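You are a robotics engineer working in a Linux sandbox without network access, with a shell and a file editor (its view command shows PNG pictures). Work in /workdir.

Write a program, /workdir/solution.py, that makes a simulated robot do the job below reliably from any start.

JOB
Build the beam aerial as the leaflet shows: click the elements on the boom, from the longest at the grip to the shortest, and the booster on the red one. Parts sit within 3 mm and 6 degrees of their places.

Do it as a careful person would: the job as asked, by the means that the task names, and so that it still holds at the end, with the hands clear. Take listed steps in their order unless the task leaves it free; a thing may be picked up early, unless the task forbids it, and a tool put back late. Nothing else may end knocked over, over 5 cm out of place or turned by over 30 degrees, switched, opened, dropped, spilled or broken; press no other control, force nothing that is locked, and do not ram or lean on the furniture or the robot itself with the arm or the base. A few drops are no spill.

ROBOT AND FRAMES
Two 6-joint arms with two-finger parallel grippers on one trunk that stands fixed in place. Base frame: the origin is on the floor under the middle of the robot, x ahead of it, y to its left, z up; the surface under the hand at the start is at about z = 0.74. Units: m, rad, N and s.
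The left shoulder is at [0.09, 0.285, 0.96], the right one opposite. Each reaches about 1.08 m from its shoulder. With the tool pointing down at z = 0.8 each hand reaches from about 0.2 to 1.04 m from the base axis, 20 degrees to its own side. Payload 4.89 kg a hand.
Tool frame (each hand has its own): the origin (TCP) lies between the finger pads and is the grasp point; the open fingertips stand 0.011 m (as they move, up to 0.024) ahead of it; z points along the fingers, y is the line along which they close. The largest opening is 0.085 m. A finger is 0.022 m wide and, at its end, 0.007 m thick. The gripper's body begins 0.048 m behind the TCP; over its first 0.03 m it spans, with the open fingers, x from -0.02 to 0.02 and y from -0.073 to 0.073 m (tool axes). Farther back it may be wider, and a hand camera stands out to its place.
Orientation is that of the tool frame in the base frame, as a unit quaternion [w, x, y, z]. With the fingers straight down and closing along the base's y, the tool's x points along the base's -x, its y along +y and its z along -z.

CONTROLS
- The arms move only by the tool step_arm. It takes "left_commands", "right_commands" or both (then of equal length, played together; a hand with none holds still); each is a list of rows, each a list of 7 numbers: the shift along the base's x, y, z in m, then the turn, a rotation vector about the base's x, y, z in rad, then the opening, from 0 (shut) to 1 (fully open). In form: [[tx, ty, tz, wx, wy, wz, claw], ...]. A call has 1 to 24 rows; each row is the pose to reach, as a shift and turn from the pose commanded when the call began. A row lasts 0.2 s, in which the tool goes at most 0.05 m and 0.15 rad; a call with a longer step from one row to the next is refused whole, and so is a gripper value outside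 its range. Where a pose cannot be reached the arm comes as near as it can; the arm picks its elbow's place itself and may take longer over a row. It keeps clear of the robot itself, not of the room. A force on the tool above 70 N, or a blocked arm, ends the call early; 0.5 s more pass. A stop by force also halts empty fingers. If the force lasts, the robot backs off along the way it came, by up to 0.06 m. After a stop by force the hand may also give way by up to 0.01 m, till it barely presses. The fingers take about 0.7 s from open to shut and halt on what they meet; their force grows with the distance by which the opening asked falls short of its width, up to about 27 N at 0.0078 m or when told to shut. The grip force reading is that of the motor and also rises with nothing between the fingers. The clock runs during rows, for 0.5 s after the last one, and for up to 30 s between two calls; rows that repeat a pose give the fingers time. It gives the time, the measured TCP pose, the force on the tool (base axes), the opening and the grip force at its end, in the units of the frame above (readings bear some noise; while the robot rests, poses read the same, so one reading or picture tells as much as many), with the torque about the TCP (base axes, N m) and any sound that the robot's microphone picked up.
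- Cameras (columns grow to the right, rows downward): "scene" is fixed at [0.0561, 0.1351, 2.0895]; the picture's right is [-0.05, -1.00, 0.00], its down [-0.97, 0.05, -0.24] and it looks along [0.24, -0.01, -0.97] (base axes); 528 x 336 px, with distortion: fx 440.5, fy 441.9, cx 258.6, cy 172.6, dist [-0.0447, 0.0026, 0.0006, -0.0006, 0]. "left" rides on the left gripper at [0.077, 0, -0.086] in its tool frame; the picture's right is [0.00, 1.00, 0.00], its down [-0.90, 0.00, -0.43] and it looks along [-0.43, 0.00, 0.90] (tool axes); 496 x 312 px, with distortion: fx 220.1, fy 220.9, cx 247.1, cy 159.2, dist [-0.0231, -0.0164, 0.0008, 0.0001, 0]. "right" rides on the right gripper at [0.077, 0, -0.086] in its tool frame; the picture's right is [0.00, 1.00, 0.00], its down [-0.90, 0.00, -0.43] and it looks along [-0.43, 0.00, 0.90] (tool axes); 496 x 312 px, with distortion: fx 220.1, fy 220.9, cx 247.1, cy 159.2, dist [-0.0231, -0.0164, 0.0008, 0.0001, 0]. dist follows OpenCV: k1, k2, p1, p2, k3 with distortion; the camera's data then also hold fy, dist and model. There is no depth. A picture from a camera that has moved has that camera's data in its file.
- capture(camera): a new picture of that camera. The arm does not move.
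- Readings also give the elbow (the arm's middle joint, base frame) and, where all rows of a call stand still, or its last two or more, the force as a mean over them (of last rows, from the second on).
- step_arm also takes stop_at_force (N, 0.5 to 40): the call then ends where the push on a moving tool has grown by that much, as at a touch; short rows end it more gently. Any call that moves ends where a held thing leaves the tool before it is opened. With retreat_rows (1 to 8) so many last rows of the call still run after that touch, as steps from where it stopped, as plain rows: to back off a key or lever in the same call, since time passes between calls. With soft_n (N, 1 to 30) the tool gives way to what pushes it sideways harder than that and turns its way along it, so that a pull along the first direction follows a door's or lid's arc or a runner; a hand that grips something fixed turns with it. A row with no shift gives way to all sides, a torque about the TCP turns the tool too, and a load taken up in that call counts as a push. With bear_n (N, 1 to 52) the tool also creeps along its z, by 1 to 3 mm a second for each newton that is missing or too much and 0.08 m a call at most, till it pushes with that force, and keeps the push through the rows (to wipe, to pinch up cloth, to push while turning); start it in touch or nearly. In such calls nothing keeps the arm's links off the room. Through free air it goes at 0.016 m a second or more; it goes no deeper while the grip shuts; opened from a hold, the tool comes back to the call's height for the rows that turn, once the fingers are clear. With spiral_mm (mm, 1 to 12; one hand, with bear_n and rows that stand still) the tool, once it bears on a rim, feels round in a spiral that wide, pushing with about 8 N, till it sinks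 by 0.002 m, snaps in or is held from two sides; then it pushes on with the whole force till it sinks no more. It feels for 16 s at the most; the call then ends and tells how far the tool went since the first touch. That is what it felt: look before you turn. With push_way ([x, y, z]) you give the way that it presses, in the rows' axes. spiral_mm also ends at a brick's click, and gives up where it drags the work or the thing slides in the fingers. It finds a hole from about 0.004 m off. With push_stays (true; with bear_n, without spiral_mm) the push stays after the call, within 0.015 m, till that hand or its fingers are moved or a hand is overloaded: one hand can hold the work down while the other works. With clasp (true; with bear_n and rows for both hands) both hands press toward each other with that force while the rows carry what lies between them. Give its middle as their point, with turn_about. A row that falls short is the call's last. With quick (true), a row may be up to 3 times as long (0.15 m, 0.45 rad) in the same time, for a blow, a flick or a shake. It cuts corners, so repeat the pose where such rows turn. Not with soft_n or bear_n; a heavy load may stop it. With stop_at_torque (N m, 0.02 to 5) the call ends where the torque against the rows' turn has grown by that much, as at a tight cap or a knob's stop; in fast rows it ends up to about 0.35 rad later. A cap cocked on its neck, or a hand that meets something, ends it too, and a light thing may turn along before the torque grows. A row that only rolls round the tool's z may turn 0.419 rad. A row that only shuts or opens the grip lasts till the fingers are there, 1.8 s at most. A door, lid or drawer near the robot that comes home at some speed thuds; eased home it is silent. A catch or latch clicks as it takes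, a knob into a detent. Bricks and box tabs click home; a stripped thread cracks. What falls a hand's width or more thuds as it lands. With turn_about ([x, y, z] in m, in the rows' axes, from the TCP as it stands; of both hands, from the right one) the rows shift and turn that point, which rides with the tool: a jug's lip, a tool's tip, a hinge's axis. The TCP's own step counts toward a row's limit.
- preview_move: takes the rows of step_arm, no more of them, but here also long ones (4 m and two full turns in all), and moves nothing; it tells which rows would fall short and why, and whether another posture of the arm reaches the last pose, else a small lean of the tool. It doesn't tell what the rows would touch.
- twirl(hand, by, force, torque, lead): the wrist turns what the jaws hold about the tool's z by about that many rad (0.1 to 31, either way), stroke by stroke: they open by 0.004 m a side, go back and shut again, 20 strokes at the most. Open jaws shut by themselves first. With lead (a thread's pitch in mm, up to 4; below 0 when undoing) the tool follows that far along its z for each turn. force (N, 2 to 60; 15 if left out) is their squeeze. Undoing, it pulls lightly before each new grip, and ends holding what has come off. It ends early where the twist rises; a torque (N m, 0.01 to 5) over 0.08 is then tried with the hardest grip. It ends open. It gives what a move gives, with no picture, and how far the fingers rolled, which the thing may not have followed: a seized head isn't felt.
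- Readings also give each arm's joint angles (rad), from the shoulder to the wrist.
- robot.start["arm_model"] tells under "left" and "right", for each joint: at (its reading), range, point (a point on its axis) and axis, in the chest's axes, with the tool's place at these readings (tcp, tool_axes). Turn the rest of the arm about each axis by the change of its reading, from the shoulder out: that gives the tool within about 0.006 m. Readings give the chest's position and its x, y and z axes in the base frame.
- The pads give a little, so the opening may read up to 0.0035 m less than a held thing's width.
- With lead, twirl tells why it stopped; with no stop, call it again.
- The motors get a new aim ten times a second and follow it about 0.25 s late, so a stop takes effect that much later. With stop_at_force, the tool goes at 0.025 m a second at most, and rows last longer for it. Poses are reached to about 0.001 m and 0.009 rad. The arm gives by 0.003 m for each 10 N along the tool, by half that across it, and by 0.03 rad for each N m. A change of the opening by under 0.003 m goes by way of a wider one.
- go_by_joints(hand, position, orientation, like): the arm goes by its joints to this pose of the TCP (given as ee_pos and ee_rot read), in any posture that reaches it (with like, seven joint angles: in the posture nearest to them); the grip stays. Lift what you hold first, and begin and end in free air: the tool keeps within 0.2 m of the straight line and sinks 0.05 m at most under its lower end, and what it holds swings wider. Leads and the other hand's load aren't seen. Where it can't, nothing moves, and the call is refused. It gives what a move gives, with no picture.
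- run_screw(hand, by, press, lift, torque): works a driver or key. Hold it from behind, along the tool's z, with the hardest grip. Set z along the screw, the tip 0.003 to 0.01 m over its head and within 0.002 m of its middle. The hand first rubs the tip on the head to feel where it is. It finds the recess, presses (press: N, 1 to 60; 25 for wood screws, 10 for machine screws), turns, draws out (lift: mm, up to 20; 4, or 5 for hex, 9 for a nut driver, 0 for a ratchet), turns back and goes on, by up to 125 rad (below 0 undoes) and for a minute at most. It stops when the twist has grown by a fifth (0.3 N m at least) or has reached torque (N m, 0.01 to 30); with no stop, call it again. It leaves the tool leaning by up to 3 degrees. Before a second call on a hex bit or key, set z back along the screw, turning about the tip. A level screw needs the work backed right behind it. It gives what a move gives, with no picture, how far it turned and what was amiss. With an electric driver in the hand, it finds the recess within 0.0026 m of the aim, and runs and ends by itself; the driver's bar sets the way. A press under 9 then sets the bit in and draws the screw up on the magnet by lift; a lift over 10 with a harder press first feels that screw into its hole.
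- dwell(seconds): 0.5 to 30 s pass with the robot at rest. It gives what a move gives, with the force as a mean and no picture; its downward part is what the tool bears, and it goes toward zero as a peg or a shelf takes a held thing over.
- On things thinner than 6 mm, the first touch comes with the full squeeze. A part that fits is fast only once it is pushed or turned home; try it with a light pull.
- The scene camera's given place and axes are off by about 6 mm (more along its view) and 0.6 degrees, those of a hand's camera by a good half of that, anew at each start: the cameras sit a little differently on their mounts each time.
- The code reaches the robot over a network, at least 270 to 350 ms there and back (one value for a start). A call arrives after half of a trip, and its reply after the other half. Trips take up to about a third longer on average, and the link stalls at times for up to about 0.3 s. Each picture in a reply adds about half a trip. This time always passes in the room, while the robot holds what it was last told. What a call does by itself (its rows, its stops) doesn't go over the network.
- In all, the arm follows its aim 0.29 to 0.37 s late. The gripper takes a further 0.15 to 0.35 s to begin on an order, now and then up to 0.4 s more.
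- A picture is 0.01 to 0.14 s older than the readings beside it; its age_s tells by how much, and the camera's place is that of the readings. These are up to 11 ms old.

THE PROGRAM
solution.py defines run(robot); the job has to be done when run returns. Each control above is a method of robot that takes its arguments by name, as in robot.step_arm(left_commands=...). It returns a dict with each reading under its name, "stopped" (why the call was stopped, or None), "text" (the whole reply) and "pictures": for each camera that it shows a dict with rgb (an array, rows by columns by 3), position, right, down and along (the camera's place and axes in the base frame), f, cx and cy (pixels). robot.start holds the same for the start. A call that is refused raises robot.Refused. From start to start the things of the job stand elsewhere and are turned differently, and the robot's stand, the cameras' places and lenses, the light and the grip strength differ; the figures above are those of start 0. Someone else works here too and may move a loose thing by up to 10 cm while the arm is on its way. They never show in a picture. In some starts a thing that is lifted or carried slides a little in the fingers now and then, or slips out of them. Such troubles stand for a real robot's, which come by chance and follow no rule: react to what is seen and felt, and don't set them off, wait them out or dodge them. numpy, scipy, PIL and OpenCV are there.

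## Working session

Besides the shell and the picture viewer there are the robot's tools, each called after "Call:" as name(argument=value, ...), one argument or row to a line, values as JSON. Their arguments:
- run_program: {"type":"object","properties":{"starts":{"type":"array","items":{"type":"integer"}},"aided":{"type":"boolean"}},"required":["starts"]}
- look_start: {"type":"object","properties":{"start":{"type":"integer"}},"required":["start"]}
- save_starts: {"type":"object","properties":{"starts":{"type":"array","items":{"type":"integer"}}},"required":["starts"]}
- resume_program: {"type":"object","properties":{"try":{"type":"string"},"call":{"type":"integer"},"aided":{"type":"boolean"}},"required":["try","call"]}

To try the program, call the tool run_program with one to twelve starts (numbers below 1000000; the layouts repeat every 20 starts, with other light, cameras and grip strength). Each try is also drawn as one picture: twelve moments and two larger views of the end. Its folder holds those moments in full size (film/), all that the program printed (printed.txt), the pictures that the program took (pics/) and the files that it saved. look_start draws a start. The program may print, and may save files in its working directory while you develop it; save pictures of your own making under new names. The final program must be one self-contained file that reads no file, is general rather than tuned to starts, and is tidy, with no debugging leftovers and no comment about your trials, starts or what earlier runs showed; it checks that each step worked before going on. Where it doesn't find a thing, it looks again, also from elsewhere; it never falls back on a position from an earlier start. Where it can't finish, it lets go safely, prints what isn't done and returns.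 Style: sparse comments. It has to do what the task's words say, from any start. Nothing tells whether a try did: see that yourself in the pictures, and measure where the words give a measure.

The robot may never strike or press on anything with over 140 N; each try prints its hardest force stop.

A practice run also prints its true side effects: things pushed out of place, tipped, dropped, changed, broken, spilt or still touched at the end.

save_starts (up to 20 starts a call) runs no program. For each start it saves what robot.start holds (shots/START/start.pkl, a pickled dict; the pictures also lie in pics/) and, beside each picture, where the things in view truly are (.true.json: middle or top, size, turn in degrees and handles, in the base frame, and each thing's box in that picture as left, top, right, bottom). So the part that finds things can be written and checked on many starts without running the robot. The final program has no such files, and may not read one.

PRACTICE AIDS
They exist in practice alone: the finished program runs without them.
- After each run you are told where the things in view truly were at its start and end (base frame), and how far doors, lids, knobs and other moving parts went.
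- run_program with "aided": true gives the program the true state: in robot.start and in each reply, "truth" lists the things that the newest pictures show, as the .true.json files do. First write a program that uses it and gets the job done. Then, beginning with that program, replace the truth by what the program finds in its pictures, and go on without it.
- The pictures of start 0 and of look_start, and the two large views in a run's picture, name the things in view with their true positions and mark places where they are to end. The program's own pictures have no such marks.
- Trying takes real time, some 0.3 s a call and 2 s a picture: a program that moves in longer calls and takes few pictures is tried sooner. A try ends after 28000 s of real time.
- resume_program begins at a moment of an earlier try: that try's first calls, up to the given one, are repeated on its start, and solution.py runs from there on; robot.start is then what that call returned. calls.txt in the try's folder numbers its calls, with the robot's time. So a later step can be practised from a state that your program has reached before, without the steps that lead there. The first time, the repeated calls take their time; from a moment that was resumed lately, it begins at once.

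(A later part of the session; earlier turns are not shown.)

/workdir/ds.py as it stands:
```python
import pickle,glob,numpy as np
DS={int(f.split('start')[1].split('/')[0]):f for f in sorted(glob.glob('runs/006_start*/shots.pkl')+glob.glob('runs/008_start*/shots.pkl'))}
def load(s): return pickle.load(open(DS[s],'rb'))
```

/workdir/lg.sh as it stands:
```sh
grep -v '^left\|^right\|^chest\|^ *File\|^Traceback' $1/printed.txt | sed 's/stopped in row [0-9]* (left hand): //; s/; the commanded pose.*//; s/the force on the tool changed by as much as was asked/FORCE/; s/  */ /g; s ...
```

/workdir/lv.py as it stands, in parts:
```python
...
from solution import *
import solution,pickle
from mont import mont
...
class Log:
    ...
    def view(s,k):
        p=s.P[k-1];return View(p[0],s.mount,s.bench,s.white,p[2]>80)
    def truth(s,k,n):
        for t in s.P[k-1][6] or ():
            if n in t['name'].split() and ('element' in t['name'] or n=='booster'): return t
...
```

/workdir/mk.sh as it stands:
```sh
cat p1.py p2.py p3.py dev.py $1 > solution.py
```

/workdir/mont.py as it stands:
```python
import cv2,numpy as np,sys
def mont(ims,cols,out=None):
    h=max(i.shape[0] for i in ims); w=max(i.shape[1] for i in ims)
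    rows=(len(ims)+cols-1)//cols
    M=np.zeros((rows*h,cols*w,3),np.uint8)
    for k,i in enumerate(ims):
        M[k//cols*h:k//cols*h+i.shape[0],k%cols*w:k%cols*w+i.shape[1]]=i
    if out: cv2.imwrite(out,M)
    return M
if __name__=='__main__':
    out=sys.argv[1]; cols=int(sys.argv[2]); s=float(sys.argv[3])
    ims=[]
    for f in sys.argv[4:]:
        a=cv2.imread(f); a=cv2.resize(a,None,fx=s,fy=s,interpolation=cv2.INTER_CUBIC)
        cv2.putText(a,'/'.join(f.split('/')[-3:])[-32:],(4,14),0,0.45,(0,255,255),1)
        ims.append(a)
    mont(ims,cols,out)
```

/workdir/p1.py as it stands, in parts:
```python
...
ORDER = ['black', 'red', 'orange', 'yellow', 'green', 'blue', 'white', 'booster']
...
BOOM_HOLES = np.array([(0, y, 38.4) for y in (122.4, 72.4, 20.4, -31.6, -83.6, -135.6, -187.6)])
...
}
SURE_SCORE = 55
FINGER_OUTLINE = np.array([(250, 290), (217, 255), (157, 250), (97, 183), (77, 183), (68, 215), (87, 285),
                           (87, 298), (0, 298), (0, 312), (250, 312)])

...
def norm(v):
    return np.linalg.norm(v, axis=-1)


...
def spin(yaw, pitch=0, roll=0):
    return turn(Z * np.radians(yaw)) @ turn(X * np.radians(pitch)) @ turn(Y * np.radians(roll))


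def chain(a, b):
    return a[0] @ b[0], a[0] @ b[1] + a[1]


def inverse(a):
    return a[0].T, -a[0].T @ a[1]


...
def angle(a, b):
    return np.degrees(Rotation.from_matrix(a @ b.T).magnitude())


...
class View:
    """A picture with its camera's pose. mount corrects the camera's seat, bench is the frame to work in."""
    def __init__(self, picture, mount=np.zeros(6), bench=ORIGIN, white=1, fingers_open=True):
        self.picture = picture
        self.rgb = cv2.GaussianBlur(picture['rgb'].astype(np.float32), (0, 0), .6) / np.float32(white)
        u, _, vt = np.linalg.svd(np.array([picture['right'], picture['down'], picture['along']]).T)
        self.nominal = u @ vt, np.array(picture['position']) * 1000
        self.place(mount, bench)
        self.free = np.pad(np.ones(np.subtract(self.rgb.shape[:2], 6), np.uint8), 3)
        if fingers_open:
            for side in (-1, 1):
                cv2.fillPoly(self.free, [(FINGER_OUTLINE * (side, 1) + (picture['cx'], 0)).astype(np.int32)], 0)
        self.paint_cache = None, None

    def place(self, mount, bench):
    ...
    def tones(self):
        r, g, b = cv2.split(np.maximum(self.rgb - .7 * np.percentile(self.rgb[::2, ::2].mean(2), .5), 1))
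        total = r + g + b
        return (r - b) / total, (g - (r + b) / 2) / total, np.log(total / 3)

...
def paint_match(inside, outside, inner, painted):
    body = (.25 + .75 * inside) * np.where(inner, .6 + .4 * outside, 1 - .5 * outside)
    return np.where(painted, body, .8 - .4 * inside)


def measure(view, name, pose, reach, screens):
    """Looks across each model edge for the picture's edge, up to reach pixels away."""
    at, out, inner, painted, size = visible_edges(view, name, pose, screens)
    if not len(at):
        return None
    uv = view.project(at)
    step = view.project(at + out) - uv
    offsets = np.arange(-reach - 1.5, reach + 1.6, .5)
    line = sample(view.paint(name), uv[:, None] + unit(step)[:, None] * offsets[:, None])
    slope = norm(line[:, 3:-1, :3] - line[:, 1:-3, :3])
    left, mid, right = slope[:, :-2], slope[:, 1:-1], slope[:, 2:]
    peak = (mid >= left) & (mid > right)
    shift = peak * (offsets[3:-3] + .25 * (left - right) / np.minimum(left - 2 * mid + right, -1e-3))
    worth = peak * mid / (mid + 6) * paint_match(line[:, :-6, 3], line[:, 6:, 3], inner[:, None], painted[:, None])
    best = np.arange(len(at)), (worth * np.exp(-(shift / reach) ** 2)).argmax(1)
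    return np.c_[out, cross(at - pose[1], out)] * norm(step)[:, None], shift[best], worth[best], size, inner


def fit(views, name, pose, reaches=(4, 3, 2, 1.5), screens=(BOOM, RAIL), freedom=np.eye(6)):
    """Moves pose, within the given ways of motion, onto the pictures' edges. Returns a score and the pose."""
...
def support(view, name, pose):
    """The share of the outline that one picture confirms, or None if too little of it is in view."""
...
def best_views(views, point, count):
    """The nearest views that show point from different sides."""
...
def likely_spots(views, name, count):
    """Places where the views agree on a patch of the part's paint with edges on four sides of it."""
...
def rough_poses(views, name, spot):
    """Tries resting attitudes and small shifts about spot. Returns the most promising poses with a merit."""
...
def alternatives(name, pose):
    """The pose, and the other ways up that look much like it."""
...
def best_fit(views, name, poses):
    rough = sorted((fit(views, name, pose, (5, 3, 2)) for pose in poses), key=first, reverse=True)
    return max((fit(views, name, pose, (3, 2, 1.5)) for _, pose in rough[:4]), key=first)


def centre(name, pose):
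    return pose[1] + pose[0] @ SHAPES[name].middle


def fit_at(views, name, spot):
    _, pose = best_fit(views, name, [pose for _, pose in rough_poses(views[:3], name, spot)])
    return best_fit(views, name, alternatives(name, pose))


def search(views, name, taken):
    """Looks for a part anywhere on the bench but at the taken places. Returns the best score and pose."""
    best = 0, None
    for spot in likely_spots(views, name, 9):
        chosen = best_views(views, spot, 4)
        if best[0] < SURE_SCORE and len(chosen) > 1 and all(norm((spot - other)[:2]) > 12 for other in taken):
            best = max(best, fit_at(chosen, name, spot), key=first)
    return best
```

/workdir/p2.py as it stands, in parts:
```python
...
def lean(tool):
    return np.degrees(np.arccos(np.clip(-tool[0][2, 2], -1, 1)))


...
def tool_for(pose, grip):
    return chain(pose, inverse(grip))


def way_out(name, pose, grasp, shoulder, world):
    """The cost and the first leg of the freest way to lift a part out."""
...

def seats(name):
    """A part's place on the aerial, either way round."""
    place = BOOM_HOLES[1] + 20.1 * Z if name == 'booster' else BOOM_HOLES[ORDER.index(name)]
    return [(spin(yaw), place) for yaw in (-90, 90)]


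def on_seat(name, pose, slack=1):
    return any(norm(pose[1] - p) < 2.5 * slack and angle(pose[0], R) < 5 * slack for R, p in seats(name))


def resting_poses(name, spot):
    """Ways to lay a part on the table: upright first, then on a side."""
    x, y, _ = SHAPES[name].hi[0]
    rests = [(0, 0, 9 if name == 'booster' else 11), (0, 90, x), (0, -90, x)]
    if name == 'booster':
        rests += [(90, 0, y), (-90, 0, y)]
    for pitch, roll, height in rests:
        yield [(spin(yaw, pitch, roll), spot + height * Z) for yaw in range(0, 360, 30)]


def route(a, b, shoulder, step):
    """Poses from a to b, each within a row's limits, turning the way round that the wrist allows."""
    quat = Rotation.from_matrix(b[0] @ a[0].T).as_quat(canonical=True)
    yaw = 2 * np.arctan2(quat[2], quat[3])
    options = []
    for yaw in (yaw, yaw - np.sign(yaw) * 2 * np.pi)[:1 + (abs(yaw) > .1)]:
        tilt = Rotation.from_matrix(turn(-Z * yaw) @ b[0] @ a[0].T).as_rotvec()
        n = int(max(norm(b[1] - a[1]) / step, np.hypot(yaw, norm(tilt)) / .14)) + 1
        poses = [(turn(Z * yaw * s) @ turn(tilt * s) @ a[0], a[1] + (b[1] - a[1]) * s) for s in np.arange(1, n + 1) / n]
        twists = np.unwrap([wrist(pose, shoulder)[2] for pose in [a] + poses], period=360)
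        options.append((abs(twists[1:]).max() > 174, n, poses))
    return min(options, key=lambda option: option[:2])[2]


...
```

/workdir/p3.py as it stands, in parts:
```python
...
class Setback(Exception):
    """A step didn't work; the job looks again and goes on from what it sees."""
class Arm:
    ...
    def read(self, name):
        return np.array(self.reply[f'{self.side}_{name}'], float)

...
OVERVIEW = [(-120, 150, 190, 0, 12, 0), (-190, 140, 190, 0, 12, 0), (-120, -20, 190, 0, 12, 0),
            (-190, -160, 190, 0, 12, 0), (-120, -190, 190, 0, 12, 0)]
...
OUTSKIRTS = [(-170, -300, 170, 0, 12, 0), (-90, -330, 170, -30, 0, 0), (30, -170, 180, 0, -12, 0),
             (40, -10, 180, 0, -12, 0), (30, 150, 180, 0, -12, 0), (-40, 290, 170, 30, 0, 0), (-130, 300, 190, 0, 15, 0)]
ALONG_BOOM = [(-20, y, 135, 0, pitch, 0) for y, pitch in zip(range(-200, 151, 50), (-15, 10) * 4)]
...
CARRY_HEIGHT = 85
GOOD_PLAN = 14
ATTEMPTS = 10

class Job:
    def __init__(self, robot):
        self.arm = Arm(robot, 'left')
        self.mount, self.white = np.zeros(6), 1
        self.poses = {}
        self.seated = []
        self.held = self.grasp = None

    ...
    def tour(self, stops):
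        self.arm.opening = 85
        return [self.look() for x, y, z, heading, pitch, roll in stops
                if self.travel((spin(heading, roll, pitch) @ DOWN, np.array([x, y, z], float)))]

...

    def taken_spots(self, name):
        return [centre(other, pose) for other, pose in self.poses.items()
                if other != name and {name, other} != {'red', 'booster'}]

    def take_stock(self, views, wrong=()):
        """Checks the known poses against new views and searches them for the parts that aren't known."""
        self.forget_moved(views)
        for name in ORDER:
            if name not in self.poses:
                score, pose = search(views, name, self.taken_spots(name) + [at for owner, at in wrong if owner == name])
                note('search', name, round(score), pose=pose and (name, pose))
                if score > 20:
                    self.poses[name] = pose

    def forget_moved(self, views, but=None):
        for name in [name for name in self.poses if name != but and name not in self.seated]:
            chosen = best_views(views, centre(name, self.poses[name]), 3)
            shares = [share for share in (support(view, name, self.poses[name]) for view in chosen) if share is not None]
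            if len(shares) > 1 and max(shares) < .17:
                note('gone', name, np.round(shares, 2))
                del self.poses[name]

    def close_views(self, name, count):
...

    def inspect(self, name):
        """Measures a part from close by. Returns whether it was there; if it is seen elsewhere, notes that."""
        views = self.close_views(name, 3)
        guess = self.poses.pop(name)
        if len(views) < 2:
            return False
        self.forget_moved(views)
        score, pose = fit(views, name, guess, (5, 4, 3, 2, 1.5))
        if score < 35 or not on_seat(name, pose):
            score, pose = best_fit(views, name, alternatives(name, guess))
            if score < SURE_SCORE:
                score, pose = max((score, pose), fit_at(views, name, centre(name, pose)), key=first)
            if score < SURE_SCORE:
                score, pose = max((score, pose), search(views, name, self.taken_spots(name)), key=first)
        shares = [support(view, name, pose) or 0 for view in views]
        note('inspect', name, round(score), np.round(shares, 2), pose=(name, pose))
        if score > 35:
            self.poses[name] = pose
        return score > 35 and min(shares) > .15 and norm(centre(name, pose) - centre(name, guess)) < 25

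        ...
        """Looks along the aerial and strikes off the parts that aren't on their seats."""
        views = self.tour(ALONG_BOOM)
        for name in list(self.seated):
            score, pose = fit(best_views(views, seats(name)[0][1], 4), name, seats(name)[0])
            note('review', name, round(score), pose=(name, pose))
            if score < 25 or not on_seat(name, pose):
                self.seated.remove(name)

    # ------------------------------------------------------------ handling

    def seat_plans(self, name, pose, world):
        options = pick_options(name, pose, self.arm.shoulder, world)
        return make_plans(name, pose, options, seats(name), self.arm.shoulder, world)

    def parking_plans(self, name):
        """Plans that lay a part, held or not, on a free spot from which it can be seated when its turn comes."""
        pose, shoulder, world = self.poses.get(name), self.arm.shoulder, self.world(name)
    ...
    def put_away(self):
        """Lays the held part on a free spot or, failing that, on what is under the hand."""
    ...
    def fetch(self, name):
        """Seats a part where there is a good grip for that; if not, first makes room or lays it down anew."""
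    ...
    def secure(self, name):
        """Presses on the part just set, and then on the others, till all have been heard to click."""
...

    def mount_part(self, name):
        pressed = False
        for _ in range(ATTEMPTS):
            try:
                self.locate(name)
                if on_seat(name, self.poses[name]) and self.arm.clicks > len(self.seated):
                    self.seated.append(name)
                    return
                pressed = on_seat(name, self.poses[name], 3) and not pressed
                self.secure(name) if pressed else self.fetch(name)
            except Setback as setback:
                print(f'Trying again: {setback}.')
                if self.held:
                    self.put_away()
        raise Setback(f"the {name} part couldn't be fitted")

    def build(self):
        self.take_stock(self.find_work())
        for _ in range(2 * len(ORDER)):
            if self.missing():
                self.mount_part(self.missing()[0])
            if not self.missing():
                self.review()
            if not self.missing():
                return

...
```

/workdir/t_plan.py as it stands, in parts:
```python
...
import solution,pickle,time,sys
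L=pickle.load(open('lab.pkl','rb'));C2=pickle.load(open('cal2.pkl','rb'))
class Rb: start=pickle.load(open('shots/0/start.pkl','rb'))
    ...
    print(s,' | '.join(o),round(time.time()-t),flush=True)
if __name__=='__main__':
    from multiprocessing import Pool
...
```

```bash
cd /workdir && python3 - <<'E'
s=open('p1.py').read()
s=s.replace("    worth = peak * mid / (mid + 6) * paint_match(","    faint = KK[0] + KK[1] * (line[:, 3:-3, :3].mean(2) - view.black).clip(0, KK[2])\n    worth = peak * mid / (mid + faint) * paint_match(")
s=s.replace("        self.paint_cache = None, None\n","        self.black = np.percentile(self.rgb[::2, ::2].mean(2), .5)\n        self.paint_cache = None, None\n")
s=s.replace("self.rgb - .7 * np.percentile(self.rgb[::2, ::2].mean(2), .5)","self.rgb - .7 * self.black")
s=s.replace("SURE_SCORE = 55\n","SURE_SCORE = 55\nKK = [6, 0, 1]\n")
open('p1.py','w').write(s)
E
sh mk.sh; cat > t2.py <<'E'
from lv import *
import glob,sys
from ds import load,DS
C2=pickle.load(open('cal2.pkl','rb'));LB=pickle.load(open('lab.pkl','rb'))
def survey(s):
    if isinstance(s,int):
        S,T=load(s);m,b,w=C2[s];return [View(x[1],m,b,w) for x in S[1:9]],{n:centre(n,chain(inverse(b),LB[s][n])) for n in ORDER}
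    L=Log(s);T={}
    for n in ORDER:
        t=[L.truth(k,n) for k in range(2,12) if L.truth(k,n)][-1];T[n]=(np.array(t['centre'])*1000-L.bench[1])@L.bench[0]
    return [L.view(k) for k in range(2,12)],T
def job(s):
    V,T=survey(s);o=[]
    for n in ('black','booster'):
        taken=[T[k] for k in ORDER[:ORDER.index(n)]];R=[]
        for spot in likely_spots(V,n,7):
            ch=best_views(V,spot,4)
            if len(ch)<2 or any(norm((spot-t)[:2])<12 for t in taken): continue
            starts=[p for _,p in rough_poses(ch[:3],n,spot)];r=[]
            for k in ((6,0,1),(2,.08,60),(2.5,.05,100)):
                solution.KK[:]=k;_,p=best_fit(ch,n,starts);sc,p=best_fit(ch,n,alternatives(n,p));r.append((sc,norm((centre(n,p)-T[n])[:2])))
            R.append(r)
        R=np.array(R);o.append(n[:3]+' '+' '.join(f"{np.max(R[:,i,0]*(R[:,i,1]<8)):3.0f}/{np.max(R[:,i,0]*(R[:,i,1]>20)):2.0f}" for i in range(3)))
    print(str(s)[-7:].ljust(8),' | '.join(o),flush=True)
if __name__=='__main__':
    from multiprocessing import Pool
    Pool(2).map(job,sorted(DS)+[r[5:] for r in sorted(glob.glob('runs/015*'))],1)
E
time python3 t2.py
```

```text
24       bla  79/11  90/10  91/10 | boo  76/39  78/38  78/38
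20       bla  82/10  92/ 7  93/ 9 | boo  80/40  83/40  88/40
25       bla  88/37  95/35  97/35 | boo  66/37  66/36  64/36
26       bla  55/-0  69/ 9  69/ 7 | boo  84/29  85/25  88/25
27       bla 108/ 0 113/ 3 115/ 3 | boo  80/25  79/23  81/27
28       bla  71/12  77/14  77/18 | boo  83/21  89/21  89/22
30       bla 127/ 8 130/ 8 131/ 8 | boo  82/36  81/36  79/32
31       bla 105/ 9 113/ 8 115/13 | boo  94/30  92/31  97/29
32       bla  67/-0  77/ 1  77/ 4 | boo  60/49  64/49  66/46
34       bla  97/10 100/10 102/12 | boo  72/22  72/36  71/36
35       bla  64/ 4  80/10  79/10 | boo  55/35  54/35  53/33
38       bla  91/ 2 103/ 4 104/ 6 | boo  79/45  79/42  82/45
39       bla  88/ 7  96/11  97/13 | boo  78/27  82/26  76/28
start40  bla  50/ 7  62/ 8  63/10 | boo  51/32  56/30  58/28
start44  bla  79/18  92/19  93/19 | boo  81/30  80/29  80/30
start46  bla  61/ 0  78/ 7  77/ 7 | boo  76/31  90/28  90/29
start47  bla  97/12 104/16 105/17 | boo  66/37  69/36  71/35
start48  bla 104/18 111/18 113/20 | boo  89/33  92/32  92/32
start51  bla  77/14  85/21  86/23 | boo  97/33 102/33 104/33
real	6m12.273s
user	11m42.184s
sys	0m3.915s
```

```bash
cd /workdir && python3 - <<'E'
s=open('p1.py').read()
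s=s.replace("KK[0] + KK[1] * (line[:, 3:-3, :3].mean(2) - view.black).clip(0, KK[2])","2.5 + .05 * (line[:, 3:-3, :3].mean(2) - view.black).clip(0, 100)").replace("KK = [6, 0, 1]\n","")
s=s.replace("SURE_SCORE = 55","SURE_SCORE = 58")
s=s.replace('''def search(views, name, taken):
    """Looks for a part anywhere on the bench but at the taken places. Returns the best score and pose."""
    best = 0, None
''','''def search(views, name, taken):
    """Looks for a part on its seat, and anywhere on the bench but at the taken places. Returns a score and a pose."""
    best = fit_on_seat(views, name)
''')
s=s.replace('''def fit_at(views, name, spot):''','''def seats(name):
    """A part's place on the aerial, either way round."""
    place = BOOM_HOLES[1] + 20.1 * Z if name == 'booster' else BOOM_HOLES[ORDER.index(name)]
    return [(spin(yaw), place) for yaw in (-90, 90)]


def on_seat(name, pose, slack=1):
    return any(norm(pose[1] - p) < 2.5 * slack and angle(pose[0], R) < 5 * slack for R, p in seats(name))


def fit_on_seat(views, name):
    seat = seats(name)[0]
    return fit(best_views(views, seat[1], 4), name, seat)


def fit_at(views, name, spot):''')
open('p1.py','w').write(s)
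s=open('p2.py').read()
s=s.replace(s[s.index('def seats'):s.index('def resting_poses')],'')
s=s.replace("for yaw in (yaw, yaw - np.sign(yaw) * 2 * np.pi)[:1 + (abs(yaw) > .1)]:","for yaw in (yaw, yaw - 2 * np.pi, yaw + 2 * np.pi):")
s=s.replace("""        options.append((abs(twists[1:]).max() > 174, n, poses))
    return min(options, key=lambda option: option[:2])[2]""","""        options.append((max(abs(twists[1:]).max(), 174, abs(twists[0]) + 1), poses))
        if abs(twists[1:]).max() <= 174:
            break
    return min(options, key=first)[1]""")
open('p2.py','w').write(s)

s=open('p3.py').read()
old=s[s.index('    def inspect('):s.index('    # ------------------------------------------------------------ handling')]
new='''    def inspect(self, name, bar=35):
        """Measures a part from close by. Returns its score, or 0 if it isn't there; if seen elsewhere, notes that."""
        views = self.close_views(name, 3)
        guess = self.poses.pop(name)
        if len(views) < 2:
            return 0
        self.forget_moved(views)
        score, pose = fit(views, name, guess)
        if on_seat(name, guess) and on_seat(name, pose) and score > SEATED_SCORE:
            note('on seat', name, round(score), pose=(name, pose))
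            self.poses[name] = pose
            return score
        score, pose = best_fit(views, name, alternatives(name, guess))
        if score < SURE_SCORE:
            score, pose = max((score, pose), fit_at(views, name, centre(name, pose)), key=first)
        if score < SURE_SCORE:
            score, pose = max((score, pose), search(views, name, self.taken_spots(name)), key=first)
        shares = [support(view, name, pose) or 0 for view in views]
        note('inspect', name, round(score), np.round(shares, 2), pose=(name, pose))
        if score < bar:
            return 0
        self.poses[name] = pose
        return score * (np.median(shares) > .2 and norm(centre(name, pose) - centre(name, guess)) < 25)

    def locate(self, name):
        """Finds and measures a part, looking farther each time that it isn't found. Returns its score."""
        tours = 0
        for _ in range(8):
            if name not in self.poses:
                self.take_stock(self.tour(OVERVIEW + OUTSKIRTS * (tours > 0 or bool(self.doubts))))
                tours += 1
            if name in self.poses:
                spot = centre(name, self.poses[name])
                score = self.inspect(name, max(38 - 3 * tours, 25))
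                if score:
                    return score
                if tours and name not in self.poses:
                    self.doubts.append((name, spot))
            else:
                self.doubts.clear()
        self.doubts.clear()
        raise Setback(f"the {name} part wasn't found")

    def review(self):
        """Looks along the aerial and strikes off the parts that aren't on their seats."""
        views = self.tour(ALONG_BOOM)
        for name in list(self.seated):
            score, pose = fit_on_seat(views, name)
            note('review', name, round(score), pose=(name, pose))
            if score < SEATED_SCORE or not on_seat(name, pose):
                self.seated.remove(name)

'''
s=s.replace(old,new)
s=s.replace('''    def taken_spots(self, name):
        return [centre(other, pose) for other, pose in self.poses.items()
                if other != name and {name, other} != {'red', 'booster'}]

    def take_stock(self, views, wrong=()):''','''    def taken_spots(self, name):
        """Where a part need not be looked for: at other parts, and where something else was taken for it."""
        return [spot for owner, spot in self.doubts if owner == name] + [
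            centre(other, pose) for other, pose in self.poses.items() if {name, other} != {'red', 'booster'}]

    def take_stock(self, views):''')
s=s.replace("search(views, name, self.taken_spots(name) + [at for owner, at in wrong if owner == name])","search(views, name, self.taken_spots(name))")
s=s.replace("        self.seated = []\n","        self.seated, self.doubts = [], []\n")
s=s.replace("GOOD_PLAN = 14\n","SEATED_SCORE = 20\nGOOD_PLAN = 14\n")
old=s[s.index('    def mount_part('):s.index('    def build(')]
new='''    def mount_part(self, name):
        pressed = False
        for _ in range(ATTEMPTS):
            score = 0
            try:
                score = self.locate(name)
                if on_seat(name, self.poses[name]) and self.arm.clicks > len(self.seated):
                    self.seated.append(name)
                    return
                pressed = on_seat(name, self.poses[name], 3) and not pressed
                self.secure(name) if pressed else self.fetch(name)
            except Setback as setback:
                print(f'Trying again: {setback}.')
                if self.held:
                    self.put_away()
                elif name in self.poses and 0 < score < SURE_SCORE:
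                    self.doubts.append((name, centre(name, self.poses.pop(name))))
        raise Setback(f"the {name} part couldn't be fitted")

'''
s=s.replace(old,new)
open('p3.py','w').write(s)
E
cat > dev.py <<'E'


# ---- dev
import pickle, time, builtins
_S = dict(job=None, truth=None, clock=0, pics=[], t0=time.time(), f=None, flags=[])
def print(*a, **k):
    if _S['f'] is None: _S['f'] = open('notes.txt', 'w')
    builtins.print(*a, file=_S['f'], flush=True)
    if isinstance(a[0], str) and a[0][:6] in ('Trying', 'Stoppe', 'Not do'): _S['flags'].append(f"{_S['clock']:.0f}s " + a[0][-45:])
def _ypr(R): return Rotation.from_matrix(R).as_euler('ZXY', degrees=True).round().astype(int)
def note(*a, pose=None, held=None, plan=None):
    j = _S['job']; x = []
    if held: pose = j.held, chain(j.arm.pose, j.grasp.grip)
    if pose:
        n, P = pose; x += [P[1].round(), _ypr(P[0])]
        for t in _S['truth'] or ():
            if n in t['name'].split() and ('element' in t['name'] or n == 'booster'):
                mid = np.array([0, 0, 7.5 if n == 'booster' else 4.5 if n == 'red' else 2.5]); W = chain(j.arm.bench, P)
                e = W[1] + W[0] @ mid - np.array(t['centre']) * 1000; d = round(np.degrees(np.arccos(np.clip(P[0][2, 2], -1, 1))) - t.get('tilt', 0))
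                x += ['ERR', e.round(1), d]
                if (norm(e) > 2.6 or abs(d) > 3) and a[0] != 'search': _S['flags'].append(f"{_S['clock']:.0f}s {a[0]} {n} ERR {e.round()} {d}")
    if plan:
        g = plan.grasp; n = a[1]
        x += ['cost', round(plan.cost, 1), 'w', g.width, g.wide - g.width, 'lean', n in j.poses and round(lean(tool_for(j.poses[n], g.grip))), round(lean(tool_for(plan.target, g.grip))), 'to', plan.target[1].round(), _ypr(plan.target[0]), 'out', plan.way_out is not None and plan.way_out.round()]
        if a[0] != 'seat' or plan.cost > 6: _S['flags'].append(f"{_S['clock']:.0f}s {a[0]} {n} {plan.cost:.0f}")
    if a[0] in ('press', 'gone'): _S['flags'].append(f"{_S['clock']:.0f}s {a[0]} {a[1]}")
    print(f"[{_S['clock']:.0f}s p{len(_S['pics'])}]", *[round(float(v), 2) if isinstance(v, float) else v for v in list(a) + x])
class _Spy:
    def __init__(s, r): s.r = r; s.start = r.start; s.Refused = r.Refused; s.last = None
    def __getattr__(s, k):
        def f(**kw):
            if _S['clock'] > 2200: raise SystemExit('too long')
            o = getattr(s.r, k)(**kw)
            if 'truth' in o: _S['truth'] = o['truth']
            if 'clock' in o: _S['clock'] = o['clock']
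            j = _S['job']
            if k == 'capture': _S['pics'].append((o['pictures'][kw['camera']], j.arm.pose_in_base, j.arm.opening, j.held, j.grasp and tuple(j.grasp), dict(j.poses), o.get('truth'), j.arm.read('joint angles')))
            h = [l for l in o['text'].split('\n') if 'heard' in l or 'reach' in l and k == 'step_arm']
            if h and h != ['heard: snap']: _S['flags'].append(f"{_S['clock']:.0f}s {h[0][:50]}")
            if k == 'preview_move':
                bad = 'fall short' in o['text']
                if bad and not s.last: h.append(o['text'][o['text'].find('(row'):][:90].replace('\n', ' '))
                s.last = bad
            if h or o.get('stopped'): print('    .', k, h, o.get('stopped'))
            return o
        return f
_run, _init = run, Job.__init__
def _i(s, r): _init(s, r); _S['job'] = s
Job.__init__ = _i
def run(robot):
    np.set_printoptions(suppress=True, linewidth=200)
    try: _run(_Spy(robot))
    finally:
        j = _S['job']
        if j: pickle.dump((_S['pics'], j.mount, j.arm.bench, j.white), open('log.pkl', 'wb'))
        builtins.print('real', round(time.time() - _S['t0']), 'seated', len(j.seated), 'clicks', j.arm.clicks, '|', '; '.join(_S['flags'])[:700])
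E
sed -i 's/printed.txt/notes.txt/' lg.sh; sh mk.sh; python3 - <<'E'
from lv import *
for r in ('015_start40','015_start47','015_start51','015_start46'):
    L=Log(r);V=[L.view(k) for k in (18,19,20)];s,p=fit(V,'black',seats('black')[0]);print(round(s),p[1],solution._ypr(p[0]))
    V=[L.view(k) for k in range(2,12)];print('  empty',[round(fit_on_seat(V,n)[0]) for n in ORDER])
E
```

```text
(no output)
```

```bash
cd /workdir && sed -i 's/^import solution,pickle/import solution,pickle\nfrom builtins import print/' lv.py; rm -f notes.txt; python3 - <<'E'
from lv import *
for r in ('015_start40','015_start47','015_start51','015_start46'):
    L=Log(r);V=[L.view(k) for k in (18,19,20)];s,p=fit(V,'black',seats('black')[0]);print(round(s),p[1],solution._ypr(p[0]))
    V=[L.view(k) for k in range(2,12)];print('  empty',[(round(fit_on_seat(V,n)[0]),on_seat(n,fit_on_seat(V,n)[1])*1) for n in ORDER])
E
```

```text
51 [  0.09 122.88  38.71] [-90   0   1]
  empty [(-17, 1), (-17, 1), (-19, 0), (-23, 1), (-12, 1), (-20, 1), (-11, 0), (-5, 1)]
53 [  0.6  121.73  38.42] [-90   0  -1]
  empty [(-17, 1), (-19, 1), (-17, 0), (-21, 1), (-10, 0), (-16, 1), (-7, 1), (-7, 0)]
52 [  0.29 122.07  38.48] [-90   0   1]
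  empty [(-16, 1), (-20, 1), (-19, 1), (-22, 1), (-10, 0), (-20, 1), (-8, 0), (-10, 1)]
56 [ -0.07 122.1   38.67] [-90   0   0]
  empty [(-20, 1), (-20, 1), (-20, 0), (-22, 1), (-12, 0), (-19, 1), (-10, 1), (-5, 1)]
```

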